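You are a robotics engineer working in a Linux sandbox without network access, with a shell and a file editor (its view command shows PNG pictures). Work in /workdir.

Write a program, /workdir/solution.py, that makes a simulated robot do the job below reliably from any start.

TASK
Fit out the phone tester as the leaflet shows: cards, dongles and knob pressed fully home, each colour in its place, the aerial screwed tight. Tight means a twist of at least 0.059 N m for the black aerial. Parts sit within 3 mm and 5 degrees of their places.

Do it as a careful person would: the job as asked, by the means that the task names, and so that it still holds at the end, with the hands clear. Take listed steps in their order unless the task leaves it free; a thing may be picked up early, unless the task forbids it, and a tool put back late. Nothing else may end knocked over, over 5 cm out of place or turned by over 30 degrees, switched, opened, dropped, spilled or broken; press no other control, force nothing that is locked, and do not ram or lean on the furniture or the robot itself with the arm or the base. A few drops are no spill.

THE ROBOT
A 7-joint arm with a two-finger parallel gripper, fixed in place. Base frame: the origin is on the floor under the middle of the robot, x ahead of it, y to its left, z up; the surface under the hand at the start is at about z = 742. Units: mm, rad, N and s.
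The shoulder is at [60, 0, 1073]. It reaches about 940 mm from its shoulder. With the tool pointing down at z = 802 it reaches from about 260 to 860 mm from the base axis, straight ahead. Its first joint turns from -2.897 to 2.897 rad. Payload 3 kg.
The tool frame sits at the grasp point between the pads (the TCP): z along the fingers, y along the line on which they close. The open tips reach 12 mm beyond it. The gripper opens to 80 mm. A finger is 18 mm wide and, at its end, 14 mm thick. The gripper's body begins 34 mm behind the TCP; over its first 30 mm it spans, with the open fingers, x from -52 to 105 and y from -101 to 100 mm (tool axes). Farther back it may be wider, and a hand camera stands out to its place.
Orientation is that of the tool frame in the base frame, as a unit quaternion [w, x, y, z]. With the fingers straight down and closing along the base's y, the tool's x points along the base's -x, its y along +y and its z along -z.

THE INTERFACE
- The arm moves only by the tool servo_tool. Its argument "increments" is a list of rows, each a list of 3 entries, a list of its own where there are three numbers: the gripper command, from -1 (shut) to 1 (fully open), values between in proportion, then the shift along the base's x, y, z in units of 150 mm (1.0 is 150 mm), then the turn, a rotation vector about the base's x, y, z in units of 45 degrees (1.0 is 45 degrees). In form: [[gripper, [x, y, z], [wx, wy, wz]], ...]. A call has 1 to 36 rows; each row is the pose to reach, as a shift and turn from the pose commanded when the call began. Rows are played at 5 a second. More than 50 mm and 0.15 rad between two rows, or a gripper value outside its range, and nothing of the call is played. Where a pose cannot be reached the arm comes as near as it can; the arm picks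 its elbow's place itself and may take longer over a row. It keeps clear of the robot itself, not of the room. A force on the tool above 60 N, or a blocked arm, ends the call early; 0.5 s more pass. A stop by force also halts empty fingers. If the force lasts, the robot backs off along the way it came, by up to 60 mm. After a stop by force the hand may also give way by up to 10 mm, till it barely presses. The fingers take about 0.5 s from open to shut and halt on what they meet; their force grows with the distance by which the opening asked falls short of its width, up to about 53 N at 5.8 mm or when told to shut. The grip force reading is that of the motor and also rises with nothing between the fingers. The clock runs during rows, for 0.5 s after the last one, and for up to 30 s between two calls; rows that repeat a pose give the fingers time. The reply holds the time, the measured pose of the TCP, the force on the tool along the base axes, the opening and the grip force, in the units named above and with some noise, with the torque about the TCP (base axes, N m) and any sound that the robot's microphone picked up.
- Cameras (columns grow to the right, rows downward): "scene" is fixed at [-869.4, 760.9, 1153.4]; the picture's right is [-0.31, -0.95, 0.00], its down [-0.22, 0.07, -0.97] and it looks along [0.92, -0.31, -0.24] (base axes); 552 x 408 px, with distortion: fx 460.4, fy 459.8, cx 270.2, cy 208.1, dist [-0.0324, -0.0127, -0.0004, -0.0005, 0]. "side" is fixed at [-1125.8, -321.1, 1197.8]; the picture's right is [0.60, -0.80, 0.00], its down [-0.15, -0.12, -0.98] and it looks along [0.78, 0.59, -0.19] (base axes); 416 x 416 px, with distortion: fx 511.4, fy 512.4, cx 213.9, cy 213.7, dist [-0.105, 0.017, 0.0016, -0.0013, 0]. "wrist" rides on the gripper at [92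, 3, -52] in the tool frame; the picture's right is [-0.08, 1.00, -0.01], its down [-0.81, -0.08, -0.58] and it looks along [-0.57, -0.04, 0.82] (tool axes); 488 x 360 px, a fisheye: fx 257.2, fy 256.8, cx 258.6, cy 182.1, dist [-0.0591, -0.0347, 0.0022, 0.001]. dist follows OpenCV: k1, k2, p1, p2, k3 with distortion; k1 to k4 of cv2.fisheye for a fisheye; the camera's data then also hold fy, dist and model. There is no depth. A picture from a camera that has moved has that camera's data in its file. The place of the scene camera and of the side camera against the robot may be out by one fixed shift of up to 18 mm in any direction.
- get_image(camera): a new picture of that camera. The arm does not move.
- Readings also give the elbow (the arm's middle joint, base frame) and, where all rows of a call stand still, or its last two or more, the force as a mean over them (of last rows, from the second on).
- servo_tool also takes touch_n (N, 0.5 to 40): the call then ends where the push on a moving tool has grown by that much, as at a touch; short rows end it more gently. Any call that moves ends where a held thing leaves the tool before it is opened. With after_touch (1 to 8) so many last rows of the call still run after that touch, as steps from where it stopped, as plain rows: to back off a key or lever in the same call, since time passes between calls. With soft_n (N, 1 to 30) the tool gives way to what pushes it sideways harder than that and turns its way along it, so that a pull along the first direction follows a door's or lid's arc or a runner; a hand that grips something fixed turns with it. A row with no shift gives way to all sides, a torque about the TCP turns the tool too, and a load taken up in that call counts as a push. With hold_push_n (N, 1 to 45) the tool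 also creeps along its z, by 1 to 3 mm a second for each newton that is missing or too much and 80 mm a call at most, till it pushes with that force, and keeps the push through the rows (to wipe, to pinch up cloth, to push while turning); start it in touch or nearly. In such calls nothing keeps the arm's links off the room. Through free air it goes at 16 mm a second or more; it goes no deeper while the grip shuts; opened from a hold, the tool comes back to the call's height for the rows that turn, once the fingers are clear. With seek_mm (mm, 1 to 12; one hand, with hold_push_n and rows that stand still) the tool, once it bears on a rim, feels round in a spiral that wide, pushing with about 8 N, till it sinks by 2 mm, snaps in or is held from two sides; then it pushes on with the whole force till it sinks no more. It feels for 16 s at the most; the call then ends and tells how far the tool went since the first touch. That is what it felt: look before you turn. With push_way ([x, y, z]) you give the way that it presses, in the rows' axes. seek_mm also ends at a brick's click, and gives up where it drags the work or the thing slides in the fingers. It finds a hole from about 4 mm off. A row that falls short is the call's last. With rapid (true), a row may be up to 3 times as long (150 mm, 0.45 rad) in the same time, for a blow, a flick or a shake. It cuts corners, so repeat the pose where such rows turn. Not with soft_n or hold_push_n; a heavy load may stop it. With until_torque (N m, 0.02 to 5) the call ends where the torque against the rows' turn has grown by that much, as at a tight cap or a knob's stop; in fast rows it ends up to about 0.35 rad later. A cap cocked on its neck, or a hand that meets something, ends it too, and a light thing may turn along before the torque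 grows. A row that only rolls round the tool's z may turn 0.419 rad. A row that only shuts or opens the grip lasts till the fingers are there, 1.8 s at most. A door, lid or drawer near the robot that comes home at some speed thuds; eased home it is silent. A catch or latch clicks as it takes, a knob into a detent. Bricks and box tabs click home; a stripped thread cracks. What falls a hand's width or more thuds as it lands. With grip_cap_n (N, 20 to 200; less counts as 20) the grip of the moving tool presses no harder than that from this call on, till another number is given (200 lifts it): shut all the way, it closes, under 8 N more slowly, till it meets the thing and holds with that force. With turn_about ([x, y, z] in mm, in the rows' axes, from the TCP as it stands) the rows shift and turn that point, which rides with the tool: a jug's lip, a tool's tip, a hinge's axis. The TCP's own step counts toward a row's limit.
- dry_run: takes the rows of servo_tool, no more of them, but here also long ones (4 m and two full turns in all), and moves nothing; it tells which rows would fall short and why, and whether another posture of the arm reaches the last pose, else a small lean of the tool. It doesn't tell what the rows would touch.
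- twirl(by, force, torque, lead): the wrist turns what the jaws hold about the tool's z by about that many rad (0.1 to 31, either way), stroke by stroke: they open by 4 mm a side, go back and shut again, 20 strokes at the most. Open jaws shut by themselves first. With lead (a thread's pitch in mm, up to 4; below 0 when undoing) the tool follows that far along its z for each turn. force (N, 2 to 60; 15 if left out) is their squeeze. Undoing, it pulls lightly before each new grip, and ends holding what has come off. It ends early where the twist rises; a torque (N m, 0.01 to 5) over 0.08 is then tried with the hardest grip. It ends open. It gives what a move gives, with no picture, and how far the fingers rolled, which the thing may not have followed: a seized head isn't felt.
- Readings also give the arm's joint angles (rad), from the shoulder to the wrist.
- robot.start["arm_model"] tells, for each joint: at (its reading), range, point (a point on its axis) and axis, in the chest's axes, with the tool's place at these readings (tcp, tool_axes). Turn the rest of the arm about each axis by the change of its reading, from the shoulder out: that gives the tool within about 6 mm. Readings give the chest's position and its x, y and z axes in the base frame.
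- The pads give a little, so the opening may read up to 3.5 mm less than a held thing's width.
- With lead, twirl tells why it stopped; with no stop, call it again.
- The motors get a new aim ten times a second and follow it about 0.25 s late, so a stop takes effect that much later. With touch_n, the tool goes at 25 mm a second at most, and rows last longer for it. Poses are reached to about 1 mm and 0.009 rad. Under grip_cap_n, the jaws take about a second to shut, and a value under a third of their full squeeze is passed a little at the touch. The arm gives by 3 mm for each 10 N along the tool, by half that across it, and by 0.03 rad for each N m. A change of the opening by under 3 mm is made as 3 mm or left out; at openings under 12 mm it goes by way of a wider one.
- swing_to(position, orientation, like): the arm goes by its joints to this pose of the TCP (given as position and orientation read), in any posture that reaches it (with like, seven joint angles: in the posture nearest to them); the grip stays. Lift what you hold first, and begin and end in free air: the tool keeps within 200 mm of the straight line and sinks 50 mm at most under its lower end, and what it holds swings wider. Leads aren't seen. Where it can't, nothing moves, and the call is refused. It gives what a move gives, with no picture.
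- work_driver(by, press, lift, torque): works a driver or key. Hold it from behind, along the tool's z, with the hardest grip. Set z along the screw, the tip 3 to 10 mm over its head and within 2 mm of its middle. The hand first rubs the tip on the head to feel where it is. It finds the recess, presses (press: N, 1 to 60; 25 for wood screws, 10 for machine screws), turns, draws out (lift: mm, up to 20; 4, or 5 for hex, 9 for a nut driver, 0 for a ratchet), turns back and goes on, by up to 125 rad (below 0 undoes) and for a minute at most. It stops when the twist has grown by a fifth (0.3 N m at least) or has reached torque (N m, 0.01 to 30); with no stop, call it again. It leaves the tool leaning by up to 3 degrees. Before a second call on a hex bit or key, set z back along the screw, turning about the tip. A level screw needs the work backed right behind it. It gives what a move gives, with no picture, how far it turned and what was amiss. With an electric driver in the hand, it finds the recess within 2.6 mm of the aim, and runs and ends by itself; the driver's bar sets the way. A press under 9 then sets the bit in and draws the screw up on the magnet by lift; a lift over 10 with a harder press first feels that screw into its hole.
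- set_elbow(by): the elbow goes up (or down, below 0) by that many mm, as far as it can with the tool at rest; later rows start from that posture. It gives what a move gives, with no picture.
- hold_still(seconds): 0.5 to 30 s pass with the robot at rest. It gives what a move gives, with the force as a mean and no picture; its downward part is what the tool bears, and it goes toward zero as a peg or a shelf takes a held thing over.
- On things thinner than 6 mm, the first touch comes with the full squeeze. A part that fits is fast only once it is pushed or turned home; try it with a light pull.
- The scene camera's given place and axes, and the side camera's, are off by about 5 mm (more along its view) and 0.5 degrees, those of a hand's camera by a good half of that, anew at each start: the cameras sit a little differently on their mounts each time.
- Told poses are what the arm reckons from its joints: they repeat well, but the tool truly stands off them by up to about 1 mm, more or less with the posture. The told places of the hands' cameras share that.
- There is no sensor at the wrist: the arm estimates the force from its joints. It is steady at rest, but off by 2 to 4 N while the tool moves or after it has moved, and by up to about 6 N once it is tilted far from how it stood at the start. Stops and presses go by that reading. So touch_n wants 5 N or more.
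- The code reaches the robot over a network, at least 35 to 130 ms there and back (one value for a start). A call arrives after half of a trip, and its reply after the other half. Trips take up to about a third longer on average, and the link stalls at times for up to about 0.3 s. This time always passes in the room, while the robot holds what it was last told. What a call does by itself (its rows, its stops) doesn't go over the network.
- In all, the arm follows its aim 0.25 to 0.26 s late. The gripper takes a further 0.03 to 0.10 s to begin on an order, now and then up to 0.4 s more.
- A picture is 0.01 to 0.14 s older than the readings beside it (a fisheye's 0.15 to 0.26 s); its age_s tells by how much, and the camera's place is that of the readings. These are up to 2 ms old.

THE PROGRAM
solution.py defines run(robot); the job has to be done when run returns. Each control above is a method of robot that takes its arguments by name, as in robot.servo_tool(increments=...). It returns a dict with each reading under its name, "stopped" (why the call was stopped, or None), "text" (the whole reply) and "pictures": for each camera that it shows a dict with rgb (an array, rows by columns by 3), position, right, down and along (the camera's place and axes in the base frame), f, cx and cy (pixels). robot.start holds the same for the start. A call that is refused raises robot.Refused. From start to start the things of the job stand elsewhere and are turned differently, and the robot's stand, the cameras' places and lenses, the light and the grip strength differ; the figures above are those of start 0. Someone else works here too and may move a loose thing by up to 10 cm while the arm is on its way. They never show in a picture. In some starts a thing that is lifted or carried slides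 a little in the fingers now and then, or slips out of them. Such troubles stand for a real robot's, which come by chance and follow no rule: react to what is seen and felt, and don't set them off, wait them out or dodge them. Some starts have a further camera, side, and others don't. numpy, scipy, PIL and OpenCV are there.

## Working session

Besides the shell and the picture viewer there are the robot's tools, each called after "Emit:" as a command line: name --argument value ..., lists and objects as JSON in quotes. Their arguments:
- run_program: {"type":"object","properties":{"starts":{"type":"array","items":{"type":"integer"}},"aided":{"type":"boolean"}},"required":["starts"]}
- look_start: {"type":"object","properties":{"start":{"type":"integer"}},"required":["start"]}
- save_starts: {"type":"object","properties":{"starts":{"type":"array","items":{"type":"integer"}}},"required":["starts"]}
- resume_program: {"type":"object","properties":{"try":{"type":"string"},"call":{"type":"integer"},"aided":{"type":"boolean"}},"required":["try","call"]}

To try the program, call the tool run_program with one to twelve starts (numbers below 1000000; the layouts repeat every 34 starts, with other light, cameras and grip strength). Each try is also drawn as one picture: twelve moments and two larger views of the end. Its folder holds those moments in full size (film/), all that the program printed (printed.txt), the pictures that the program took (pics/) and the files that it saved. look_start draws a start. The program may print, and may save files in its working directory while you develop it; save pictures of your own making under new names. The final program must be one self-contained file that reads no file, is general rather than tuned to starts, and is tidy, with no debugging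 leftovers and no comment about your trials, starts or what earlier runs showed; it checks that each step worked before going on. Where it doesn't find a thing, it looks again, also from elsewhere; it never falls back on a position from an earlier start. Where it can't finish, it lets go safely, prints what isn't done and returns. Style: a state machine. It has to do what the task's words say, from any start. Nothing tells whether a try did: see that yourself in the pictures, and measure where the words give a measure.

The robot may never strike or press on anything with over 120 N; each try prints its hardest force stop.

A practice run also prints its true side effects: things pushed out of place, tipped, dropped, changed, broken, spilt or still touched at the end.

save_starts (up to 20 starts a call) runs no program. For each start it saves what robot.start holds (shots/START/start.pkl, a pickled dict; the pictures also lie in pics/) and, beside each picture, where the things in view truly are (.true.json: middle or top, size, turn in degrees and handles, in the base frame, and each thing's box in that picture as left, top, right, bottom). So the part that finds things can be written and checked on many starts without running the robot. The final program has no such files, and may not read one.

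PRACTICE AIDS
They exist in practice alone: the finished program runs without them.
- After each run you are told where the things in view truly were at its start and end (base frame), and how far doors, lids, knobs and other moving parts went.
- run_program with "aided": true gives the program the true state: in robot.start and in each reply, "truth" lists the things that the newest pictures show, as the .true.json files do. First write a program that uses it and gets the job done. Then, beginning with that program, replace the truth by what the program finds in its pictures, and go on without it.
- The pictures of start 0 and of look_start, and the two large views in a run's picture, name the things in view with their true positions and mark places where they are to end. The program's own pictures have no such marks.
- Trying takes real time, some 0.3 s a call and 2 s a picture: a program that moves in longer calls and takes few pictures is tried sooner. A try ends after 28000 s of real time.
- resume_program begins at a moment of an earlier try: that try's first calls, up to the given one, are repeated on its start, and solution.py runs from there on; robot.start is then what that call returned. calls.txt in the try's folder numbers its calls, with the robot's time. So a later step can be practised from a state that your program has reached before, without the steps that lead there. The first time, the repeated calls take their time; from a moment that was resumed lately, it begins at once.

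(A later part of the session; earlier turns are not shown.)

```bash
cd /workdir; cat src/30_vision.py; cat dev/fv.py dev/t41.py dev/hard.txt dev/par.sh dev/t40.py
```

```text
# ---------------------------------------------------------------------------------------------
# Pictures, and the fitting of outlines to them
# ---------------------------------------------------------------------------------------------

def tool_pose(reading):
    w, x, y, z = reading["orientation"]
    return Pose(np.array(reading["position"], float), Rotation.from_quat([x, y, z, w]).as_matrix())


def told_camera(picture):
    axes = np.array([picture["right"], picture["down"], picture["along"]], float).T
    return Pose(np.array(picture["position"], float), Rotation.from_matrix(axes).as_matrix())


def blurred(image, sigma):
    return cv2.GaussianBlur(image, (0, 0), sigma)


def sample(image, pixels):
    """The image's values at these (column, row) places, which form a table."""
    return cv2.remap(image, np.ascontiguousarray(pixels, np.float32), None, cv2.INTER_LINEAR)


class Mount:
    """How far the wrist camera sits off its told place, as a step for Pose.nudged."""

    def __init__(self):
        self.error = np.zeros(7)


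class View:
    """A picture of the wrist camera, with the hand as it stood."""

    def __init__(self, picture, tool, opening, mount):
        self.rgb = np.asarray(picture["rgb"], np.float32)
        self.told, self.tool, self.mount = told_camera(picture), tool, mount
        self.focal = np.array([picture["f"], picture.get("fy", picture["f"])])
        self.centre = np.array([picture["cx"], picture["cy"]])
        self.lens = np.append(np.asarray(picture["dist"], float)[3::-1], 1.0)
        self.hand = Body(tool, fingers(round(opening)) + PALM)
        lit = cv2.findNonZero((blurred(self.rgb.max(axis=2), 1.5) > 30).astype(np.uint8))
        field = np.zeros(self.rgb.shape[:2], np.float32)
        if lit is not None:
            cv2.fillConvexPoly(field, cv2.convexHull(lit), 1.0)
        self.field = cv2.erode(field, np.ones((9, 9)), borderValue=0)

    @property
    def camera(self):
        return self.told.nudged(self.mount.error)

    @property
    def eye(self):
        return self.camera.origin

    def project(self, points):
        points = self.camera.local(points)
        angle = np.arctan2(length(points[..., :2]), points[..., 2])
        radius = angle * np.polyval(self.lens, np.minimum(angle, 1.2) ** 2)
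        return self.centre + self.focal * unit(points[..., :2]) * radius[..., None]

    def rays(self):
        """The direction in which each pixel looks."""
        offsets = (np.dstack(np.indices(self.field.shape)[::-1]) - self.centre) / self.focal
        angles = np.linspace(0, 1.2, 200)
        angle = np.interp(length(offsets), angles * np.polyval(self.lens, angles ** 2), angles)
        return np.dstack([unit(offsets) * np.sin(angle)[..., None], np.cos(angle)]) @ self.camera.axes.T

    def sees(self, points, screens=()):
        pixels = self.project(points)
        seen = sample(self.field, pixels if pixels.ndim == 3 else pixels[None]) > 0.5
        seen = seen.reshape(points.shape[:-1])
        for body in (self.hand, *screens):
            seen[seen] = ~body.hides(self.eye, points[seen])
        return seen

    def colours(self, points):
        """The colours at a list or a table of points."""
        pixels = self.project(points)
        return sample(self.rgb, pixels if pixels.ndim == 3 else pixels[None]).reshape(points.shape)


def edge_strength(step, tone):
    """How well colour steps from outside to inside agree with the tones that are expected."""
    return np.where(tone.any(axis=-1), (step * tone).sum(axis=-1), length(step) / 1.5)


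class Trace:
    """The visible part of an outline in one view, and the picture's edges next to it."""
    FAINT = 6.0

    def __init__(self, view, pose, outline, screens=()):
        edges = outline(pose.local(view.eye))
        self.view, self.edges = view, edges.only(view.sees(pose.world(edges.points), screens))
        self.pixels = self.project(pose)
        along = unit(self.project(pose, 0.2 * self.edges.along) - self.pixels)
        outward = self.project(pose, 0.2 * self.edges.outward) - self.pixels
        normals = along[:, ::-1] * (-1, 1)
        self.normals = normals * np.sign((normals * outward).sum(axis=1))[:, None]
        self.targets, self.found = self.pixels, np.zeros(len(self.pixels), bool)

    def project(self, pose, offset=0.0):
        return self.view.project(pose.world(self.edges.points + offset))

    def scores(self, pose, steps, blur):
        """How much edge the outline lies on after each of these steps."""
        thin = slice(None, None, len(self.pixels) // 120 + 1)
        slopes = np.array([self.project(pose.nudged(1e-3 * way)) - self.project(pose)
                           for way in np.eye(7)])[:, thin] / 1e-3
        pixels = self.project(pose)[thin] + np.tensordot(steps, slopes, 1)
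        image, across = blurred(self.view.rgb, blur), (blur + 0.3) * self.normals[thin]
        step = sample(image, pixels - across) - sample(image, pixels + across)
        strength = edge_strength(step, self.edges.tone[thin])
        return (strength / (np.abs(strength) + 25) * sample(self.view.field, pixels)).sum(axis=1)

    def snap(self, reach):
        """Finds the best edge within reach (px) of each point."""
        offsets = np.arange(-reach - 1, reach + 1.01, 0.25)
        lines = self.pixels[:, None] + offsets[:, None] * self.normals[:, None]
        along = (self.normals[:, ::-1] * (-1, 1))[:, None]
        profile = sum(sample(self.view.rgb, lines + k * along) for k in (-1, 0, 1)) / 3
        strength = edge_strength(profile[:, :-6] - profile[:, 6:], self.edges.tone[:, None])
        before, here, after = strength[:, :-2], strength[:, 1:-1], strength[:, 2:]
        offsets = offsets[4:-4]
        peaks = np.where((here >= before) & (here > after) & (here > self.FAINT), here, 0)
        best = np.arange(len(peaks)), (peaks / (1 + (2 * offsets / reach) ** 2)).argmax(axis=1)
        bend = np.minimum(before[best] - 2 * here[best] + after[best], -1e-6)
        offset = offsets[best[1]] + np.clip(0.125 * (before[best] - after[best]) / bend, -0.2, 0.2)
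        self.targets, self.found = self.pixels + offset[:, None] * self.normals, peaks[best] > 0
        return self

    def misses(self, pose):
        return ((self.project(pose) - self.targets) * self.normals).sum(axis=1)[self.found]


def doubt(x=0.0, y=0.0, z=0.0, roll=0.0, pitch=0.0, yaw=0.0, size=0.0):
    """How far a pose may be out, in its own axes; angles in degrees."""
    return np.array([x, y, z, roll * DEG, pitch * DEG, yaw * DEG, size])


def robust_step(misses, spread, tolerance):
    """The step that makes misses(step) small, given the spread that is expected of it."""
    ways = np.diag(spread)[spread > 0]
    amounts = np.zeros(len(ways))
    for _ in range(5):
        now = misses(amounts @ ways)
        slopes = np.array([misses(amounts @ ways + 0.01 * way) - now for way in ways]) / 0.01
        weighted = slopes * 2 / (1 + (now / tolerance) ** 2)
        amounts -= np.linalg.solve(weighted @ slopes.T + np.eye(len(ways)), weighted @ now + amounts)
    return amounts @ ways


@dataclass(frozen=True, eq=False)
class Fit:
    pose: Pose
    visible: int     # points of the outline,
    support: float   # and the share of them that lie on edges of the pictures
    traces: list

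    def sure(self, what, least_support=0.7):
        if self.support < least_support:
            raise Setback(f"{what} was not found")
        return self.pose


def traces_of(views, pose, outline, screens):
    traces = (Trace(view, pose, outline, screens) for view in views)
    return [trace for trace in traces if len(trace.pixels)]


def search(views, guess, outline, spread, screens=()):
    """The step from the guess at which the outline lies best, by a search that narrows."""
    traces = traces_of(views, guess, outline, screens)
    draws, best = np.random.default_rng(0), np.zeros((1, 7))
    for width, blur in ((2.2, 2.0), (0.7, 1.5), (0.3, 1.0), (0.12, 0.7)):
        tries = best[draws.integers(len(best), size=2500)] + draws.uniform(-width, width, (2500, 7))
        tries = np.vstack([best, tries]) * (spread > 0)
        score = sum(trace.scores(guess, tries * spread, blur) for trace in traces)
        best = tries[np.argsort(0.2 * length(tries) ** 2 - score)[:25]]
    return best[0] * spread


def fit(views, guess, outline, spread, screens=(), wide=False):
    """Fits an outline to the views. wide: the guess may be out by more than a few pixels."""
    pose = guess.nudged(search(views, guess, outline, spread, screens)) if wide else guess
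    start = pose
    for reach in (3.5, 2.5, 1.5):
        traces = [trace.snap(reach) for trace in traces_of(views, pose, outline, screens)]
        if traces:
            pose = start.nudged(robust_step(
                lambda step: np.concatenate([t.misses(start.nudged(step)) for t in traces]),
                spread, reach / 4))
    hits = sum((np.abs(trace.misses(pose)) < 1).sum() for trace in traces)
    visible = sum(len(trace.pixels) for trace in traces)
    return Fit(pose, visible, hits / max(visible, 15), traces)


def refit(views, guess, outline, frame, spread, screens=()):
    """A wide fit whose spread is given in another frame than the thing's own."""
    inner = guess.within(frame)
    found = fit(views, frame, lambda eye: outline(inner.local(eye)).placed(inner), spread, screens,
                wide=True)
    return replace(found, pose=found.pose.carrying(inner))


def best_fit(fits):
    return max(fits, key=lambda found: found.support)


def calibrate(traces, tester, mount):
    """Corrects the camera's mount from traces of the tester, and gives the tester's pose."""
    def misses(step):
        mount.error = step[7:]
        return np.concatenate([trace.misses(tester.nudged(step[:7])) for trace in traces])

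    spread = np.concatenate([doubt(20, 20, 20, yaw=5, size=0.1), doubt(1, 1, 1, 0.12, 0.12, 0.12)])
    step = robust_step(misses, spread, 0.7)
    mount.error = step[7:]
    return tester.nudged(step[:7])


class Chart:
    """A grid of points on a plane, on which views can be laid out true to scale."""

    def __init__(self, pose, half_width, half_depth, cell):
        xs, ys = (np.arange(-half, half + cell / 2, cell) for half in (half_width, half_depth))
        self.pose, self.cell = pose, cell
        self.points = pose.world(np.stack([*np.meshgrid(xs, ys), np.zeros((len(ys), len(xs)))], -1))

    def stencil(self, patches, yaw, size):
        """Draws (corners, value) patches about their origin; gives the drawing and its extent."""
        turn = size * rotation(yaw * UP)[:2, :2] / self.cell
        outlines = [np.array(corners) @ turn.T for corners, _ in patches]
        half = np.ceil(np.abs(np.vstack(outlines)).max(axis=0)).astype(int) + 1
        drawing, extent = np.zeros((2, *(2 * half[::-1] + 1)), np.float32)
        for corners, (_, value) in zip(outlines, patches):
            corners = [np.round(16 * (corners + half)).astype(np.int32)]
            cv2.fillPoly(drawing, corners, float(value), shift=4)
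            cv2.fillPoly(extent, corners, 1.0, shift=4)
        return drawing, extent

    def likeness(self, image, seen, patches, yaw=0.0, size=1.0):
        """The correlation of the seen image with the patches, placed at each point."""
        def summed(values, weights):
            return cv2.filter2D(values, -1, weights, borderType=cv2.BORDER_CONSTANT)

        drawing, extent = self.stencil(patches, yaw, size)
        seen = seen.astype(np.float32)
        image = image.astype(np.float32) * seen
        count = np.maximum(summed(seen, extent), 1)
        mean, drawn = summed(image, extent) / count, summed(seen, drawing) / count
        variance = np.maximum(summed(image ** 2, extent) / count - mean ** 2, 0) + 50
        drawn_variance = np.maximum(summed(seen, drawing ** 2) / count - drawn ** 2, 0) + 0.01
        match = (summed(image, drawing) / count - mean * drawn) / np.sqrt(variance * drawn_variance)
        return match * np.minimum(1.25 * count / extent.sum(), 1)

    def peak(self, scores, yaw=0.0, size=1.0):
        """The best score and the level pose that it stands for."""
        cell = np.unravel_index(scores.argmax(), scores.shape)
        return scores[cell], Pose.level(self.points[cell], self.pose.yaw + yaw, self.pose.scale * size)

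    def peaks(self, scores, count, apart):
        """The cells and poses of the best few scores that stand so far apart."""
        for _ in range(count):
            cell = np.unravel_index(scores.argmax(), scores.shape)
            scores = np.where(length(self.points - self.points[cell]) < apart, -np.inf, scores)
            yield cell, replace(self.pose, origin=self.points[cell])


def best_of(scored):
    return max(scored, key=lambda entry: entry[0])


from util import *
def load(pat,a=0,b=999,st=1):
    for f in sorted(x for p in pat.split(',') for x in glob.glob(f'/workdir/dev/fv/{p}.pkl'))[a:b:st]:
        T,Vs,B,p,seats,c,t=pickle.load(open(f,'rb'))
        for V in Vs: V.rgb=V.rgb.astype(np.float32); V.field=V.field.astype(np.float32)
        class C: pass
        C.name,C.T,C.Vs,C.B,C.seats,C.c,C.t=os.path.basename(f)[:-4],T,Vs,[Body(q,eval(n)) for q,n in B],seats,c,t
        C.part=Part(eval(p[0].upper()),*p[1:]); C.kind=C.part.kind; C.g=lambda p:replace(T,origin=np.append(p[:2],T.origin[2]))
        C.close=sorted([V for V in Vs if V.sees(c[None])[0]],key=lambda V:length(V.eye-c))[:6]; C.err=lambda P:length(P.world(C.kind.top/2*UP)-c)
        yield C
from fv import *
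import sol
for C in load(sys.argv[4],*map(int,sys.argv[1:4])):
    if C.kind is KNOB: continue
    o=[]; t0=time.time(); keep=[]
    for vs,g,hw in [(C.Vs[:3],C.part.pose.origin,160),(C.close,C.c,65)]:
        sol.NOTE.clear(); m,P=find_part(vs,C.g(g),hw,C.part,C.B,C.seats); N=sol.NOTE
        dt=abs(min(P.tilt,np.pi-P.tilt)/DEG-min(C.t["tilt"],180-C.t["tilt"])); keep.append([(s,h,cr,C.err(Q),Q.tilt/DEG-C.t['tilt'],h0,C.err(Q0)) for s,h,cr,Q,h0,Q0 in N])
        o.append('!'*int(C.err(P)>3 or dt>5)+'e%.0f d%.0f m%.2f '%(C.err(P),dt,m)+' '.join('%.0f:%.1f,%.1f'%(C.err(n[5]),n[4],n[0]) for n in N[:3]))
    pickle.dump(keep,open(f'/tmp/fv_{C.name}.pkl','wb'))
    if os.environ.get('ALL') or '!' in ''.join(o): print(C.name[1:],C.t['tilt'],' | '.join(o),round(time.time()-t0),flush=True)
025_27_711*,025_27_769*,025_29_68*,025_26_131*,025_30_503*,025_6_118*,025_27_485*,021_22_*dongle,021_4_*black*,024_16_*green*
export OMP_NUM_THREADS=1 OPENBLAS_NUM_THREADS=1; (timeout 560 python3 $1 $2 $3 2 $4 > /tmp/a.txt 2>&1 &  timeout 560 python3 $1 $(($2+1)) $3 2 $4 > /tmp/b.txt 2>&1; wait); sort -n -s /tmp/a.txt /tmp/b.txt
from fv import *
ims=[]
for C in load(sys.argv[1]):
    print(C.name,C.T.local(C.c),C.t['tilt'],np.round(C.part.paints[0]),[length(C.c-s.pose.world(C.kind.top/2*UP)).round() for s in [C.part.home]+C.seats]); r=[label(draw(V,[],C.c,40,2),C.name[4:]) for V in C.close[:4]]; ims+=r+[r[0]*0]*(4-len(r))
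sheet('/workdir/v/a.png',ims,8)
```

```bash
cd /workdir; cat src/50_arm.py src/60_plan.py
```

```text
# ---------------------------------------------------------------------------------------------
# The arm
# ---------------------------------------------------------------------------------------------

WIDE_OPEN = 80.0
UPPER_ARM, LOWER_ARM, FOREARM_KINK = 326.6, 392.8, 12.1 * DEG
HAND_LENGTH, WRIST_OFFSET = 207.0, 88.0
ARM_SPANS = (240.0, 716.5)
MOST_ROWS = 36


def hand_axes(heading, pitch=0.0, roll=0.0):
    """Fingers down and the camera facing the heading; a positive pitch raises its gaze."""
    return rotation(heading * UP) @ rotation((0, -pitch, 0)) @ rotation((roll, 0, 0)) * (-1, 1, -1)


@dataclass(frozen=True, eq=False)
class Posture:
    """How the arm stands, with its elbow up, for a pose of the tool."""
    forearm: Pose
    roll: float      # of the last joint from the middle of its range, but for the tool's lean
    slack: float     # from the arm's limits: positive with a margin, -1 at them


class Arm:
    """Moves the robot by poses of its tool, and keeps its latest reading."""

    def __init__(self, robot):
        self.robot, self.reading, self.mount = robot, robot.start, Mount()
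        model = robot.start["arm_model"]
        self.shoulder = np.add(robot.start["chest position"], model["point"][1])
        self.middle_roll, self.most_roll = np.mean(model["range"][6]), np.ptp(model["range"][6]) / 2
        self.camera = told_camera(robot.start["pictures"]["wrist"]).within(self.pose)
        self.asked_opening = WIDE_OPEN
        self.snapped = False

    @property
    def pose(self):
        return tool_pose(self.reading)

    @property
    def opening(self):
        return self.reading["width"]

    @property
    def force(self):
        return np.array(self.reading.get("mean force", self.reading["ft_force"]), float)

    @property
    def is_wound(self):
        """Whether a far lean of the tool has turned the wrist over."""
        return abs(self.reading["joint angles"][4]) > 1.1

    def forearm(self, tool, roughly):
        """The forearm's pose, given roughly its direction, toward which the wrist is bent."""
        z = tool.axes[:, 2]
        wrist = tool.origin - HAND_LENGTH * z - WRIST_OFFSET * unit(roughly - (roughly @ z) * z)
        reach = wrist - self.shoulder
        cosine = (LOWER_ARM ** 2 + reach @ reach - UPPER_ARM ** 2) / (2 * LOWER_ARM * length(reach))
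        dip = np.arccos(min(cosine, 1)) - np.arcsin(unit(reach)[2]) + FOREARM_KINK
        return Pose(wrist, rotation(bearing(reach) * UP) @ rotation((0, dip, 0)))

    def posture(self, tool):
        x, y, z = tool.axes.T
        straight = self.forearm(tool, tool.origin - self.shoulder + 200 * UP)
        forearm = self.forearm(tool, self.forearm(tool, straight.axes[:, 0]).axes[:, 0])
        outward = rotation(swing(-UP, z)) @ towards(bearing(forearm.origin - self.shoulder))
        roll, bent = (np.arctan2(way @ y, -way @ x) for way in (outward, forearm.axes[:, 0]))
        roll, added = wrap(roll - self.middle_roll), np.clip(wrap(bent - roll), -1.1, 1.1)
        span = length(forearm.origin - self.shoulder)
        slack = min(span - ARM_SPANS[0], (ARM_SPANS[1] - span) / 3,
                    (self.most_roll - max(abs(roll), abs(roll + added))) / 0.08 - 1,
                    (0.5 - z @ straight.axes[:, 2]) / 0.04)
        return Posture(forearm, roll, slack)

    def upright_between(self, start, goal):
        """The pose with the fingers down that lies half way between two poses."""
        point = (start.origin + goal.origin) / 2
        roll = (self.posture(start).roll + self.posture(goal).roll) / 2
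        return Pose(point, hand_axes(bearing(point - self.shoulder) - roll - self.middle_roll))

    def path(self, waypoints, stride, turn):
        """Poses from the first waypoint on, turning the way that the last joint allows."""
        poses = []
        for start, goal in zip(waypoints, waypoints[1:]):
            tilt, shift = swing(start.axes[:, 2], goal.axes[:, 2]), goal.origin - start.origin
            first, last, untwisted = (self.posture(pose).roll for pose in
                                      (start, goal, Pose(goal.origin, rotation(tilt) @ start.axes)))
            twist = last - first - wrap(untwisted - first)
            count = int(max(length(shift) / stride, np.hypot(length(tilt), twist) / turn)) + 1
            poses += [Pose(start.origin + share * shift,
                           rotation(share * tilt) @ start.axes @ rotation(share * twist * UP))
                      for share in np.arange(1, count + 1) / count]
        return poses

    def rows(self, poses, since):
        rows, turn = [], np.zeros(3)
        for pose in poses:
            short = rotation_vector(pose.axes @ since.axes.T)
            turn = short if length(short - turn) < np.pi else short - 2 * np.pi * unit(short)
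            rows.append([2 * self.asked_opening / WIDE_OPEN - 1,
                         ((pose.origin - since.origin) / 150).tolist(), (turn / (45 * DEG)).tolist()])
        return rows

    def can_follow(self, waypoints):
        poses = self.path([self.pose, *waypoints], 150, 0.5)
        return "would fall short" not in self.robot.dry_run(increments=self.rows(poses, self.pose))

    def note(self, reading):
        """Keeps a reading, and gives the reason why its call was stopped, if it was."""
        self.reading = reading
        self.snapped |= "snap" in str(reading.get("heard"))
        return reading["stopped"] or ""

    def move(self, *waypoints, stride=35.0, rest=2, **touch):
        """Goes through the waypoints. With touch_n, tells whether it stopped at a touch."""
        since = self.pose
        poses = self.path([since, *waypoints], stride, 0.14)
        poses += poses[-1:] * rest
        for first in range(0, len(poses), MOST_ROWS):
            some = poses[first:first + MOST_ROWS]
            stopped = self.note(self.robot.servo_tool(increments=self.rows(some, since), **touch))
            if any(key.startswith("out of reach") for key in self.reading):
                raise Setback("the arm fell short")
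            if "left the tool" in stopped:
                raise Setback("it slipped out of the fingers")
            if stopped and not touch:
                raise Setback(f"the arm was {stopped}")
            if stopped:
                return True
            since = some[-1]
        return False

    def settle(self, goal):
        """Takes out what is left of the way to a pose."""
        for _ in range(2):
            left = goal.within(self.pose)
            if length(left.origin) > 0.4 or length(rotation_vector(left.axes)) > 0.006:
                self.move(goal, stride=10)

    def raise_elbow(self):
        """Puts the elbow back up if it has wandered to one side."""
        if abs(self.posture(self.pose).forearm.local(self.reading["elbow"])[1]) > 70:
            self.note(self.robot.set_elbow(by=300))

    def swing_over(self, point):
        """Swings into the usual posture, with the fingers down at this point."""
        heading = bearing(point - self.shoulder)
        turn = np.roll(Rotation.from_matrix(hand_axes(heading)).as_quat(), 1)
        self.note(self.robot.swing_to(position=point.tolist(), orientation=turn.tolist(),
                                      like=[heading, 0.2, 0, 2, 0, 0.9, 0]))

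    def jaws(self, opening):
        opening = float(min(opening, WIDE_OPEN))
        if opening != self.asked_opening:
            self.asked_opening = opening
            self.move(self.pose, rest=1)

    def view(self):
        picture = self.robot.get_image(camera="wrist")["pictures"]["wrist"]
        return View(picture, told_camera(picture).holder(self.camera), self.opening, self.mount)

    def seek(self):
        """Feels round for the hole under the held thing, and tells whether it found one."""
        stopped = self.note(self.robot.servo_tool(increments=self.rows([self.pose] * 3, self.pose),
                                                  hold_push_n=10, seek_mm=5, push_way=[0, 0, -1]))
        return self.snapped or "it sank" in stopped

    def press(self, unloaded, most_force, lowest):
        """Presses down in steps, giving way sideways, till something snaps; then eases off."""
        start, asked = self.pose.origin, np.zeros(3)
        for _ in range(30):
            load = self.force - unloaded
            if self.snapped or load[2] > most_force or self.pose.origin[2] < lowest:
                break
            step = np.append(0.12 * load[:2], -2.0)
            asked += step
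            self.move(self.pose.shifted(step))
        self.move(self.pose.shifted(self.pose.origin - start - asked), stride=5)

    def twirl(self, angle, torque, lead):
        """Screws down what stands between the jaws, and tells whether that took the torque."""
        return "rose to the torque" in self.note(
            self.robot.twirl(by=angle, force=30, torque=torque, lead=lead))


# ---------------------------------------------------------------------------------------------
# Choosing grasps, places and routes that keep clear of everything
# ---------------------------------------------------------------------------------------------

HOVER = 35.0
STEPS = (CARD, DONGLE, KNOB, AERIAL)
STANDING = 12 * DEG
LEANS = sorted(itertools.product(np.arange(-45, 31, 15) * DEG, np.arange(-14, 15, 14) * DEG), key=length)
SPARE_SPOTS = [(x, y, 0) for y in (-120, -165) for x in (-45, 105, -110, 30)]


@dataclass(frozen=True, eq=False)
class Place:
    pose: Pose       # of a part that sits there
    turns: int       # in so many equal turns it may sit there
    depth: float     # by so much it sinks in
    steady: bool = True


class Status(Enum):
    WAITING = auto()
    HELD = auto()
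    LOST = auto()
    FITTED = auto()


@dataclass(eq=False)
class Part:
    kind: Kind
    name: str
    paints: list
    home: Place
    pose: Pose       # where it was last known to be
    status: Status = Status.WAITING
    misgrips: list = field(default_factory=list)   # its poses in the tool at failed picks and at pushes

    def sits_in(self, place):
        offset = self.pose.origin - place.pose.origin
        return length(offset[:2]) < 3 and offset[2] < place.depth + 1 and self.pose.tilt < 10 * DEG


class Scene:
    """What is known of the things on the bench."""

    def __init__(self):
        self.tester, self.fixtures, self.parts = None, [], []
        self.seats = {kind: [] for kind in STEPS}

    def bodies(self, without=None, done=()):
        """All but one part; parts of the steps that are taken as done are in their homes."""
        return self.fixtures + [
            Body(part.home.pose if part.kind in done else part.pose, part.kind.solids)
            for part in self.parts
            if part is not without and part.status in (Status.WAITING, Status.FITTED)]

    def is_loose(self, part):
        return not any(part.sits_in(place) for place in (part.home, *self.seats[part.kind]))

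    def free_seats(self, part):
        others = [other for other in self.parts if other is not part and other.status is Status.WAITING]
        return [seat for seat in self.seats[part.kind] if not any(other.sits_in(seat) for other in others)]

    def standing_places(self, kind):
        spots = [Place(self.tester.child(spot), kind.turns, 0) for spot in SPARE_SPOTS]
        return spots if kind.is_round else self.seats[kind]

    def lying_places(self, kind, pose):
        """Places at the spare spots where the part leans as it does at this pose."""
        middle, lowest = pose.world(kind.middle), Body(pose, kind.solids).surface()[:, 2].min()
        for spot, yaw in itertools.product(SPARE_SPOTS, np.arange(0, 360, 30) * DEG):
            shift = self.tester.world(spot) - (*middle[:2], lowest)
            yield Place(pose.turned(yaw * UP, middle).shifted(shift), 1, 0, steady=False)


@dataclass(frozen=True, eq=False)
class Grasp:
    kind: Kind
    held: Pose       # the part within the tool's frame
    width: float
    opening: float
    bite: float      # by so much the fingertips reach under the grasp point


@dataclass(frozen=True, eq=False)
class Stroke:
    """A move of the shut fingertips that pushes a fallen part along, or drags it by its top."""
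    start: Pose
    way: np.ndarray
    distance: int
    drags: bool

    @property
    def shift(self):
        return self.distance * self.way


def way_out(tool):
    """The most upward direction in which open jaws can leave what is between them."""
    return unit(UP - tool.axes[2, 1] * tool.axes[:, 1])


def backed_off(tool, distance=HOVER):
    return tool.shifted(distance * way_out(tool))


def fingertips_at(point, axes, opening):
    """The pose of the tool over a point, with the fingertips as low as that point."""
    tool = Pose(point, axes)
    return tool.raised(point[2] - Body(tool, fingers(opening)).corners()[:, 2].min())


def lean_of(tool):
    return np.pi - tool.tilt


def apart(one, other):
    """How much two poses differ, with 2 degrees counting as a millimetre."""
    between = one.within(other)
    return length(between.origin) + length(rotation_vector(between.axes)) / (2 * DEG)


def free_run(is_free, most):
    """The longest distance, in steps of 10 mm, up to which all is free."""
    return max(itertools.takewhile(is_free, range(0, most + 1, 10)), default=0)


def ranked(scored):
    return sorted((entry for entry in scored if entry[0] < np.inf), key=lambda entry: entry[0])


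def least(scored):
    return min(scored, key=lambda entry: entry[0], default=(np.inf, None))


class Space:
    """The free room for the arm while it deals with one part."""
    PLENTY = 25.0

    def __init__(self, arm, scene, part=None, done=()):
        self.arm, self.scene, self.part = arm, scene, part
        self.bench = scene.tester.origin[2] if scene.tester else ROUGH_BENCH_HEIGHT
        self.points = np.hstack([np.empty((3, 0))]
                                + [body.surface().T for body in scene.bodies(part, done)]).copy()
        self.camera = (Box(*(arm.camera.world((0, 0, -8))[:, None] + (0, 0))),)

    def gap_to(self, body, margin=0.0):
        corners, reach = body.corners(), self.PLENTY + margin
        low, high = corners.min(axis=0), corners.max(axis=0)
        near = ((self.points > low[:, None] - reach) & (self.points < high[:, None] + reach)).all(axis=0)
        return min(body.distance(self.points.T[near]).min(initial=reach), low[2] - self.bench) - margin

    def gap(self, tool, opening, grasp=None, slack=0.0):
        """The room round the arm, and round what it holds; negative if it cannot be there."""
        bodies = [(Body(tool, fingers(round(opening))), 0), (Body(tool, self.camera), CAMERA_RADIUS),
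                  (Body(tool, HAND), 1.5)]
        if grasp:
            bodies.append((Body(tool.carrying(grasp.held), grasp.kind.solids), 0))
        gap = self.PLENTY
        for body, margin in bodies:
            gap = min(gap, self.gap_to(body, margin))
            if gap < 0:
                return gap
        posture = self.arm.posture(tool)
        return min(gap, self.gap_to(Body(posture.forearm, FOREARM))) if posture.slack > slack else -1.0

    def awkwardness(self, tool, opening):
        """Small for a roomy pose with the wrist in mid range, infinite for an impossible one."""
        if self.gap(tool, opening) < 0.2 or self.arm.posture(tool.raised(80)).slack < -0.5:
            return np.inf
        tightness = 4 / max(self.gap(backed_off(tool, 2), opening), 0.2)
        posture = self.arm.posture(tool)
        return tightness + (posture.roll / self.arm.most_roll) ** 6 + 0.5 * max(1 - posture.slack, 0)

    def route(self, goal, grasp=None):
        """Waypoints to the goal, over whatever stands between, or None."""
        arm, start = self.arm, self.arm.pose

        def free_ways(upright):
            for level in min(start.origin[2], goal.origin[2]) + np.arange(0, 250, 12):
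                first, last = (pose.raised(max(level - pose.origin[2], 0)) for pose in (start, goal))
                over = [first, arm.upright_between(first, last), last] if upright else [first, last]
                if all(self.gap(pose, arm.opening, grasp, -1) > 10
                       for pose in over + arm.path(over, 15, 0.12)):
                    yield [*over, goal]

        ways = (way for upright in (False, True) for way in itertools.islice(free_ways(upright), 0, 5, 4))
        return next(filter(arm.can_follow, ways), None)

    def grasp_at(self, tool, pose, width, clearance):
        """(awkwardness, grasp) with the tool here or, on a fallen part, as deep as it can go."""
        opening, bite = round(width) + clearance, np.abs(way_out(tool) @ tool.axes) @ (9, 0, FINGERTIP)
        back = int(bite - 1) if pose.tilt > STANDING else 0
        while back > 0 and self.gap(backed_off(tool, back - 1), opening) > 0.3:
            back -= 1
        tool, bite = backed_off(tool, back), bite - back
        failures = sum(apart(pose.holder(held), tool) < 6 for held in self.part.misgrips)
        return (self.awkwardness(tool, opening) + max(3 - bite, 0) + 2 * failures ** 2,
                Grasp(self.part.kind, pose.within(tool), width, opening, bite))

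    def grasps(self, pose):
        """(awkwardness, grasp) for the ways to take the part squarely at this pose."""
        kind, size, stands = self.part.kind, pose.scale, pose.tilt <= STANDING
        sides = 4 if not kind.is_round else kind.turns if stands else 2
        found = {}
        for height, side, pitch in itertools.product([kind.grip] if stands else kind.fallen_grips,
                                                     range(sides), np.arange(-90, 91, 5 if stands else 2.5) * DEG):
            heading = 2 * np.pi * side / sides + kind.is_round * bearing(pose.axes[2])
            by_edges = sides == 4 and side % 2
            tool = pose.carrying(Pose(size * height * UP, hand_axes(heading, pitch))).child(-kind.inset * UP)
            if lean_of(tool) < 55 * DEG and abs(tool.axes[2, 1]) < 0.7:
                cost, grasp = self.grasp_at(tool, pose, size * kind.widths[by_edges], 12)
                found.setdefault((height, pitch, side * (sides <= 4)), []).append(
                    (cost + 2 * np.hypot(pitch, lean_of(tool)) + 2 * by_edges, grasp))
        return ranked(least(alike) for alike in found.values())

    def pinches(self):
        """Like grasps, but from any side and anywhere along the part, which may turn in the jaws."""
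        kind, pose, found = self.part.kind, self.part.pose, []
        points = Body(pose, kind.solids).surface(2)
        for lean, share, heading in itertools.product(LEANS, np.arange(0.2, 1, 0.15), range(0, 360, 15)):
            tool = Pose(pose.world(share * kind.top * UP),
                        hand_axes(bearing(pose.axes[:, 2]) + heading * DEG, *lean))
            beside, across, _ = tool.local(points).T
            between = np.abs(beside) < 10
            low, high = across[between].min(), across[between].max()
            turn = (np.ptp(across) > high - low + 3) * np.arcsin(0.99 * abs(tool.axes[:, 1] @ pose.axes[:, 2]))
            if high - low < WIDE_OPEN - 18 and turn < 48 * DEG:
                cost, grasp = self.grasp_at(tool.child((0, (low + high) / 2, 0)), pose, high - low, 8)
                on_pads = across[between & (pose.holder(grasp.held).local(points)[:, 2] < FINGERTIP - 3)]
                if len(on_pads) and np.ptp(on_pads) > 0.85 * grasp.width:
                    found.append((cost + 4 * turn + 2 * lean_of(tool) + 3 * abs(share - 0.6), grasp))
        return ranked(found)

    def placing(self, grasp, place):
        """The awkwardness and the tool's pose for the best way to set a held part in a place."""
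        tools = [place.pose.child(yaw=2 * np.pi * turn / place.turns).holder(grasp.held)
                 for turn in range(place.turns)]
        return least((self.awkwardness(tool, grasp.opening), tool) for tool in tools)

    def best_grasp(self, grasps, place):
        """The best of these grasps for bringing the part to a place, or None."""
        best = np.inf, None
        if self.gap_to(Body(place.pose.raised(place.depth + 4), self.part.kind.solids)) > 3:
            for cost, grasp in grasps:
                if cost < best[0]:
                    best = least([best, (cost + self.placing(grasp, place)[0], grasp)])
        return best[1]

    def leg(self, grasps, places, leads_on):
        """The grasp and the first of these places to bring the part to, if it leads on."""
        for place in places:
            grasp = self.best_grasp(grasps, place)
            if grasp and leads_on(place):
                return grasp, place
        return None

    def way_home(self, pose):
        """The first leg from a pose: home, or to a place where the part can be taken anew."""
        home = self.part.home
        return self.leg(self.grasps(pose), [home, *self.scene.standing_places(self.part.kind)],
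                        lambda place: place is home or self.best_grasp(self.grasps(place.pose), home))

    def later(self):
        """The space once all other parts up to this part's step are fitted."""
        return Space(self.arm, self.scene, self.part, STEPS[:STEPS.index(self.part.kind) + 1])

    def way_aside(self):
        """A leg to a spare spot, from which there will be a way home."""
        scene, kind, pose, later = self.scene, self.part.kind, self.part.pose, self.later()
        if pose.tilt <= STANDING:
            return self.leg(self.grasps(pose), scene.standing_places(kind),
                            lambda place: later.way_home(place.pose))
        pinches, places = self.pinches(), list(scene.lying_places(kind, pose))

        @lru_cache(None)
        def leads_on(place, yaw=0.0):
            lying = kind.settled(place.pose, self.bench)
            return later.way_home(lying.turned(yaw * UP, lying.world(kind.middle)))

        def surely_leads_on(place):
            return all(leads_on(place, yaw * DEG) for yaw in (-12, 12))

        return self.leg(pinches[:4], places, surely_leads_on) or self.leg(pinches[:30], places, leads_on)

    def can_shift(self, shift):
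        return self.gap_to(Body(self.part.pose.shifted(shift + 2 * UP), self.part.kind.solids)) > -1.5

    def roomy_shifts(self):
        """Shifts of the fallen part after which there would be room for several pinches across it."""
        pose, ticks = self.part.pose, range(-210, 211, 14)
        corners, heading = Body(pose, self.part.kind.solids).corners(), bearing(pose.axes[:, 2])
        under = np.append(corners.mean(axis=0)[:2], corners[:, 2].min() + 2)
        opening = round(np.ptp(corners @ towards(heading + QUARTER))) + 20
        tools = [fingertips_at(under, hand_axes(heading + turn, *lean), opening)
                 for lean in LEANS for turn in (0, np.pi)]
        shifts = filter(self.can_shift, np.array(list(itertools.product(ticks, ticks, [0]))))
        return np.reshape([shift for shift in shifts
                           if sum(self.gap(tool.shifted(shift), opening) > 1 for tool in tools) > 3], (-1, 3))

    def strokes(self, heading, drags):
        """The longest strokes this way, for various poses of the hand."""
        pose, way = self.part.pose, towards(heading)
        points, middle = Body(pose, self.part.kind.solids).surface(3), pose.world(self.part.kind.middle)
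        most = free_run(lambda run: self.can_shift(run * way), 160)
        turns = sorted(np.arange(0, 360, 15) * DEG, key=lambda turn: -np.cos(4 * turn))
        line = Pose.level((*middle[:2], points[:, 2].min()), heading)
        approach, starts = ((-UP, [(0, 0, 80), (10, 0, 80)]) if drags
                            else (way, [(-80, aside, rise) for rise in (1.2, 6.5) for aside in (0, 7, -7)]))
        for lean, turn, start in itertools.product(LEANS * (most > 10), turns, starts):
            tool = fingertips_at(line.world(start), hand_axes(heading + turn, *lean), 0)
            ahead = Body(tool, fingers(0)).entry(points, -approach).min()
            tool = tool.shifted(min(ahead - 4 * (not drags), 80) * approach)
            if ahead < 80 and all(apart(pose.holder(held), tool) > 6 for held in self.part.misgrips):
                distance = free_run(lambda run: self.gap(tool.shifted(run * way), 0) > 0.5, most)
                if distance > 10:
                    yield Stroke(tool, way, distance, drags)

    def sweep(self):
        """The stroke that brings the fallen part nearest to where there is room, or None."""
        roomy = self.roomy_shifts()
        strokes = [replace(stroke, distance=distance)
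                   for turn, drags in itertools.product(np.arange(0, 360, 15) * DEG, (False, True))
                   for stroke in itertools.islice(self.strokes(self.scene.tester.yaw + turn, drags), 12)
                   for distance in range(20, stroke.distance + 1, 10)]
        drag_cost = 200 if self.part.kind.is_round else 15 * (1 + len(self.part.misgrips))
        return least((np.sort(length(roomy - stroke.shift))[:5].sum() / 5 + 0.1 * stroke.distance
                      + stroke.drags * drag_cost, stroke) for stroke in strokes)[1]

    def over(self, point, opening):
        """The roomiest pose of the tool at a point. It leans only if it has to."""
        outward = towards(bearing(point - self.arm.shoulder))
        for lean in np.arange(0, 9, 0.5) * DEG:
            tools = [Pose(point, rotation(lean * np.cross(outward, UP)) @ hand_axes(heading))
                     for heading in self.scene.tester.yaw + np.arange(0, 360, 15) * DEG]
            cost, tool = least((self.awkwardness(tool, opening), tool) for tool in tools)
            if cost < np.inf:
                return tool
        raise Setback("there is no room for the hand over it")
```

```bash
cd /workdir; cat dev/tail.py dev/util.py dev/story.py dev/build.sh dev/ed.py; ls dev/fv | wc -l; df -h /workdir | tail -1
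```

```text
# ---- dev recorder (not part of the final program)
import sys, pickle, traceback, time, builtins
DROP = {'card':.25,'dongle':.35,'knob':.8,'aerial':.7}; MOST_SETBACKS = 5; MOST_STEPS = 45
np.set_printoptions(precision=1, suppress=True, linewidth=200)
LOG, REC, JOB, SAID = [], [], [], []
KEYS = ('time_s','position','orientation','ft_force','moment','width','finger_force','joint angles','elbow','chest position','chest axes','text','pictures','truth','stopped','mean force',"joints allow a turn about the tool's z of")
def log(*a): LOG.append(' '.join(str(x) for x in a))
def print(*a):
    if sys.exc_info()[0] not in (None, Setback): log(traceback.format_exc())
    log('##', *a); SAID.append(' '.join(str(x) for x in a))
def solids_name(s): return next((k for k, v in globals().items() if v is s), 'KNOB.solids')
class Spy:
    def __init__(s, robot):
        s.robot, s.start, s.Refused, s.n, s.dropped = robot, robot.start, robot.Refused, 0, set()
        s.rng = np.random.default_rng(int(np.asarray(robot.start['pictures']['wrist']['rgb']).sum()))
    def drop(s, kw):
        j = JOB[0]; rows = kw['increments']; s.dropped.add(j.part)
        if s.rng.uniform() >= DROP.get(j.part.kind.name, 0): return None
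        k = int(len(rows) * s.rng.uniform() ** 1.5 * 0.85); g = 2 * (j.arm.opening + 12) / 80 - 1; log('## HARNESS DROP', k, len(rows))
        rows = rows[:k] + [[g, *r[1:]] for r in rows[k:k + 2]]; rows += [rows[-1]] * 2 + [[-1, *rows[-1][1:]]] * 3
        r = s.robot.servo_tool(increments=rows)
        return {**r, 'stopped': 'the held thing left the tool'}
    def __getattr__(s, name):
        def call(**kw):
            s.n += 1; j = JOB[0]; T = j.scene.tester
            r = name == 'servo_tool' and j.state is State.CARRY and j.part not in s.dropped and s.drop(kw) or getattr(s.robot, name)(**kw)
            tag = f"{s.n} {j.state.name} {j.part.name if j.part else ''} {name[:5]}"
            extra = {k: v for k, v in r.items() if k not in KEYS and not k.startswith('stopped')}
            if name == 'dry_run':
                if 'would fall short' in r: log(tag, str(extra)[:200])
                return r
            if name == 'get_image':
                REC.append(dict(n=s.n, state=j.state.name, part=j.part.name if j.part else None, pic=r['pictures']['wrist'], width=j.arm.opening, truth=r.get('truth'),
                                held=j.grasp and vars(j.grasp.held), pose=j.part and vars(j.part.pose), home=j.part and vars(j.part.home.pose), paints=j.part and j.part.paints, visit=len(VISITS),
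                                bodies=[(vars(b.pose), solids_name(b.solids)) for b in j.scene.bodies(j.part)],
                                parts=[(p.name, vars(p.pose), p.status.name) for p in j.scene.parts]))
                log(tag); return {k: v for k, v in r.items() if k != 'truth'}
            if name == 'swing_to': log('#> swing', j.part.name, r['joint angles'])
            P = tool_pose(r); where = P.origin; A = np.eye(3)
            if T: A = T.axes; where = (P.origin - T.origin) @ A
            foot = '' if not j.holding else f"foot{(P.carrying(j.grasp.held).origin - j.place.pose.origin) @ A}"
            po = j.arm.posture(P)
            log(tag, ','.join(k for k in kw if k not in ('increments', 'camera')), 't', r['time_s'], where, foot, 'F', np.array(r.get('mean force', r['ft_force'])) @ A, 'w', r['width'],
                'q7 %.2f/%.2f el %d' % (r['joint angles'][6], po.roll - .785, po.forearm.local(r['elbow'])[1]), (r['stopped'] or '').split('; the commanded')[0], extra or '')
            return {k: v for k, v in r.items() if k != 'truth'}
        return call
VISITS = []
def true_of(part):
    for r in REC[:-4:-1]:
        for t in r['truth'] or []:
            if all(w in t['name'] for w in part.name.split()): return t
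def watch(name):
    f = getattr(Job, name)
    def g(j):
        VISITS.append(name); t = time.process_time(); held = j.grasp and j.grasp.held; nxt = f(j); p, T = j.part, j.scene.tester
        if name == 'choose' and nxt is State.PICK:
            h = j.grasp.held
            log('#> plan', p.name, 'pitch', round(np.arctan2(-h.axes[0, 2], -h.axes[2, 2]) / DEG), 'w', round(j.grasp.width), 'shallow' * int(j.grasp.bite < 6), 'home' if j.place is p.home else (T.local(j.place.pose.origin), round(j.place.pose.tilt / DEG)), 'cpu', round(time.process_time() - t))
        if name == 'choose' and nxt is State.SWEEP: log('#> ' + ('drag' if j.stroke.drags else 'push') + str(j.stroke.distance), p.name, j.stroke.shift @ T.axes)
        if name == 'carry' and j.hold.held is not held: log('#> slid', p.name, j.hold.held.origin - held.origin, rotation_vector(j.hold.held.axes @ held.axes.T) / DEG)
        if name == 'find':
            tr = true_of(p); m = p.pose.world(p.kind.top/2*UP)
            log('#> found', p.name, T.local(m), 'tilt', round(p.pose.tilt / DEG), 'true', tr and ((m - tr['centre']), tr.get('tilt')), [round(float(getattr(j, 'note', 0)), 2)])
        return nxt
    setattr(Job, name, g)
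for st in State:
    if st is not State.END: watch(st.name.lower())
def run(robot):
    job = Job(Spy(robot)); JOB.append(job); t = time.process_time(); gave = []
    try:
        job.run()
        while DROP and job.pending and len(gave) < 4:
            gave.append(job.part.name); job.scene.parts.remove(job.part); job.scene.fixtures.append(Body(job.part.pose, job.part.kind.solids)); job.state = State.CHOOSE; job.run()
    except Exception: e = traceback.format_exc(); log(e); builtins.print(job.state, job.part and job.part.name, e[-160:])
    builtins.print(len(SAID) - 1, 'setbacks;', gave or '', SAID[-1:])
    sc = job.scene; log('cpu', time.process_time() - t)
    pickle.dump(dict(start=robot.start, rec=REC, mount=job.arm.mount.error, tester=sc.tester and vars(sc.tester), leaflet=job.leaflet and vars(job.leaflet),
                     racks={k.name: vars(b.pose) for k in (CARD, DONGLE) for b in sc.fixtures if b.solids is k.rack}, parts=[(p.kind.name, p.name, vars(p.home.pose), vars(p.pose), p.status.name, p.paints) for p in sc.parts]), open('rec.pkl', 'wb'))
    open('log.txt', 'w').write('\n'.join(LOG) + '\n')
from sol import *
import pickle,time,sys
from cam import save
def draw(V,items,centre=None,half=60,z=4):
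    """items: (pose, outline) pairs; crop round centre (world)"""
    im=cv2.resize(V.rgb.astype(np.uint8),None,fx=z,fy=z,interpolation=cv2.INTER_CUBIC)
    for k,(pose,ol) in enumerate(items):
        e=ol(pose.local(V.eye)); px=V.project(pose.world(e.points))
        for p in px: cv2.circle(im,tuple(np.round((p+.5)*z-.5).astype(int).tolist()),0 if z<3 else 1,[(0,255,0),(255,0,255),(255,255,0)][k%3],-1)
    if centre is not None:
        c=np.round(V.project(centre)*z).astype(int); h=int(half*z); c=np.clip(c,0,[im.shape[1],im.shape[0]])
        im=np.pad(im,((h,h),(h,h),(0,0)))[c[1]:c[1]+2*h,c[0]:c[0]+2*h]
    return np.ascontiguousarray(im[::-1,::-1])
def label(im,t): cv2.putText(im,str(t),(3,14),0,0.5,(255,255,0),1); return im
def sheet(f,ims,cols):
    ims=list(ims)
    while len(ims)%cols: ims.append(ims[0]*0)
    save(f,np.vstack([np.hstack(ims[i:i+cols]) for i in range(0,len(ims),cols)]))
def old(s):
    d=pickle.load(open(f'/workdir/runs/006_start{s}/views.pkl','rb')); m=Mount()
    Vs=[View(v,tool_pose({'position':v['tcp'],'orientation':v['q']}),80,m) for v in d['views']]
    T=spot_tester(Vs[0]); use=Vs[:2]+Vs[4:11]
    for k in range(2):
        tr=[t for V in use for t in fit([V],T,tester_outline,doubt(5,5,5,yaw=1) if k==0 else doubt(1,1,1),wide=k==0).traces]
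        T=calibrate(tr,T,m)
    return Vs,T,{t['name']:t for t in d['truth']}
np.set_printoptions(precision=2,suppress=True,linewidth=170)
import glob,os
class Run:
    def __init__(s,d):
        s.name=os.path.basename(d.rstrip('/')); s.d=D=pickle.load(open(d+'/rec.pkl','rb')); st=D['start']
        s.mount=Mount(); s.mount.error=D['mount']; s.cam=told_camera(st['pictures']['wrist']).within(tool_pose(st))
        P=lambda v:v and Pose(**v)
        s.tester=P(D['tester']); s.leaflet=P(D['leaflet']); s.racks={k:P(v) for k,v in D['racks'].items()}
        s.K={k.name:k for k in (CARD,DONGLE,KNOB,AERIAL)}; s.V=[]; s.truth0={t['name']:t for t in st.get('truth',[])}
        for r in D['rec']:
            V=View(r['pic'],told_camera(r['pic']).holder(s.cam),r['width'],s.mount)
            V.n,V.state,V.part,V.held,V.pose,V.home,V.width=r['n'],r['state'],r['part'],P(r['held']),P(r['pose']),P(r['home']),r['width']
            V.truth={short(t['name']):t for t in r['truth'] or []}; V.kind=V.part and s.K[V.part.split()[-1]]; s.V.append(V)
            V.paints,V.visit,V.parts=r.get('paints'),r.get('visit'),r.get('parts'); V.bodies=[Body(P(p),eval(n)) for p,n in r.get('bodies',[])]
        s.truth0={short(n):t for n,t in s.truth0.items()}
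        for V in s.of('SURVEY','LOCATE','READ','INVENTORY'): s.truth0={**V.truth,**s.truth0}
    def of(s,*states): return [V for V in s.V if V.state in states]
def short(n): return n.replace(' test','').replace('silver ','').replace('black aerial','aerial')
def runs(pat): return (Run(d) for d in sorted(glob.glob('/workdir/runs/'+pat),key=lambda d:(d.split('_start')[0],int(d.split('_start')[1].split('_')[0]))) if os.path.exists(d+'/rec.pkl'))
from cam import grid
def orth(V,P,ra,rb,res,y=0,st=10):
    A,B=np.meshgrid(np.arange(ra[0],ra[1],res),np.arange(rb[1],rb[0],-res))
    im=cv2.remap(V.rgb,V.project(P.world(np.stack([A,A*0+y,B],-1))).astype(np.float32),None,cv2.INTER_CUBIC)
    return grid((255*(np.clip(im,0,255)/255)**.7).astype(np.uint8),ra,rb,res,st)
import sys,glob,re,itertools
AB={'it slipped out of the fingers':'slip','there is no room to grasp it':'noroom','the jaws did not close on it':'nogrip','it was not found':'notfound','the hand met something':'met','it did not go in':'notin','it did not snap in':'nosnap','there is no free way':'noway','it is not where it was':'moved','it did not go home':'nothome','it did not get tight':'nottight'}
for d in sorted(glob.glob('/workdir/runs/'+sys.argv[1]),key=lambda d:int(d.split('_start')[1].split('_')[0])):
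    ev={}; last=None
    try: L=open(d+'/log.txt').read().splitlines()
    except OSError: continue
    for l in L:
        if l.startswith('Traceback'): ev.setdefault('CRASH',[]).append('!')
        if not l.startswith('#') or 'Not done' in l or 'fitted out' in l: continue
        m=re.search(r'(\w+ card|\w+ dongle|knob|aerial|bench)',l); p=m.group(1) if m else last; last=p; r=l[m.end():] if m else l
        if 'HARNESS' in l: e='DROP'
        elif l.startswith('#> plan'):
            m=re.search(r'pitch (\S+) w (\d+) (\w*) (home|\(.*, (\d+)\))',r); e=f"p{m[1]}w{m[2]}{m[3][:1]}"+('' if m[4]=='home' else '>rest' if m[5]=='0' else '>lie')
        elif l.startswith('#> found'):
            v=re.findall(r'\[([^\]]*)\]',r); n=lambda s:[float(x) for x in s.replace(',',' ').split()]
            e='@%d,%d,%d'%tuple(n(v[0]))+'t'+re.search(r'tilt (\d+)',r)[1]
            if 'array' in r:
                err=sum(x*x for x in n(v[1]))**.5
                if err>2: e+='(ERR%d s%s)'%(err,n(v[-1])[-1])
        elif l.startswith('#>'): e=l.split()[1]
        else: t=r.split(': ',1)[-1]; e=l.split()[1][:2]+':'+AB.get(t,t[:40])
        if not(e=='CA:slip' and ev.get(p,[''])[-1]=='DROP'): ev.setdefault(p,[]).append(e)
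    print(d.split('/')[-1])
    for p,e in ev.items():
        if len(e)>1 or not e[0].startswith('p'):
            s=' '.join(e); s=re.sub(r'(@\S+ CH:noroom)( @[^ (]+ CH:noroom)+',r'\1*',s); s=re.sub(r'(\S+)( \1)+(?= |$)',r'\1*',s); print('  ',p[:8],s)
#!/bin/bash
cd /workdir; cat src/*.py > dev/sol.py; cat src/*.py $1 > solution.py; python3 -c "import ast;ast.parse(open('/workdir/solution.py').read())"
def edit(p,*pairs):
    import glob
    p=glob.glob('/workdir/src/'+p+'*')[0] if p.isdigit() else p
    s=open(p).read()
    for a,b in pairs:
        if isinstance(a,tuple): i=s.index(a[0]); j=s.index(a[1],i) if a[1] else len(s); s=s[:i]+b+s[j:]
        else: assert a in s,a; s=s.replace(a,b)
    open(p,'w').write(s)
180
/dev/vda        252G  5.7G   76G   7% /
```

```bash
cd /workdir/dev; sed -i 's/timeout 560/timeout ${TO:-560}/g' par.sh; rm -f /tmp/fv_*.pkl; set -f; (TO=2400 nohup bash -f par.sh t41.py 0 999 '*' > /tmp/full1.txt 2>&1 &); set +f; ls fv | grep knob; cat fcol.py
```

```text
021_0_297_knob.pkl
021_1_355_knob.pkl
021_22_604_knob.pkl
021_2_341_knob.pkl
021_4_601_knob.pkl
021_5_540_knob.pkl
024_17_692_knob.pkl
024_19_621_knob.pkl
024_19_747_knob.pkl
024_21_465_knob.pkl
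024_21_640_knob.pkl
024_21_674_knob.pkl
024_21_708_knob.pkl
025_10_252_knob.pkl
025_10_286_knob.pkl
025_10_371_knob.pkl
025_26_338_knob.pkl
025_26_402_knob.pkl
025_26_444_knob.pkl
025_27_1103_knob.pkl
025_28_447_knob.pkl
025_28_483_knob.pkl
025_28_514_knob.pkl
025_29_453_knob.pkl
025_30_672_knob.pkl
025_31_421_knob.pkl
025_31_455_knob.pkl
025_31_541_knob.pkl
025_32_426_knob.pkl
025_33_447_knob.pkl
025_6_359_knob.pkl
025_6_394_knob.pkl
# stores FIND visits as small pickles in fv/
from fb import *
os.makedirs('fv',exist_ok=True)
for R,Vs,part,seats,c,t in visits(sys.argv[1],1):
    B=[(b.pose,next((k for k,v in vars(sys.modules['sol']).items() if v is b.solids),'KNOB.solids')) for b in Vs[0].bodies]
    vs=[]
    for V in Vs:
        W=View.__new__(View); W.__dict__={k:getattr(V,k) for k in ('told','tool','mount','focal','centre','lens','hand')}; W.rgb=V.rgb.astype(np.uint8); W.field=V.field.astype(np.uint8); vs.append(W)
    pickle.dump((R.tester,vs,B,(part.kind.name,part.name,part.paints,part.home,part.pose),seats,c,t),open(f"fv/{R.name.replace('start','')}_{Vs[0].n}_{part.name.replace(' ','-')}.pkl",'wb'))
```

```bash
cd /workdir/dev; python3 t40.py '025_10_371*,025_26_444*,025_31_541*,025_10_286*'
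```

```text
025_10_286_knob [ 105.21 -119.66   11.91] 90 [147. 146. 148.] [np.float64(96.0)]
025_10_371_knob [ 73.29 -29.71  40.68] 0 [147. 146. 148.] [np.float64(2.0)]
025_26_444_knob [ 73.84 -30.48  39.4 ] 0 [130. 116. 112.] [np.float64(1.0)]
025_31_541_knob [ 74.28 -30.33  39.64] 0 [140. 138. 138.] [np.float64(1.0)]
```

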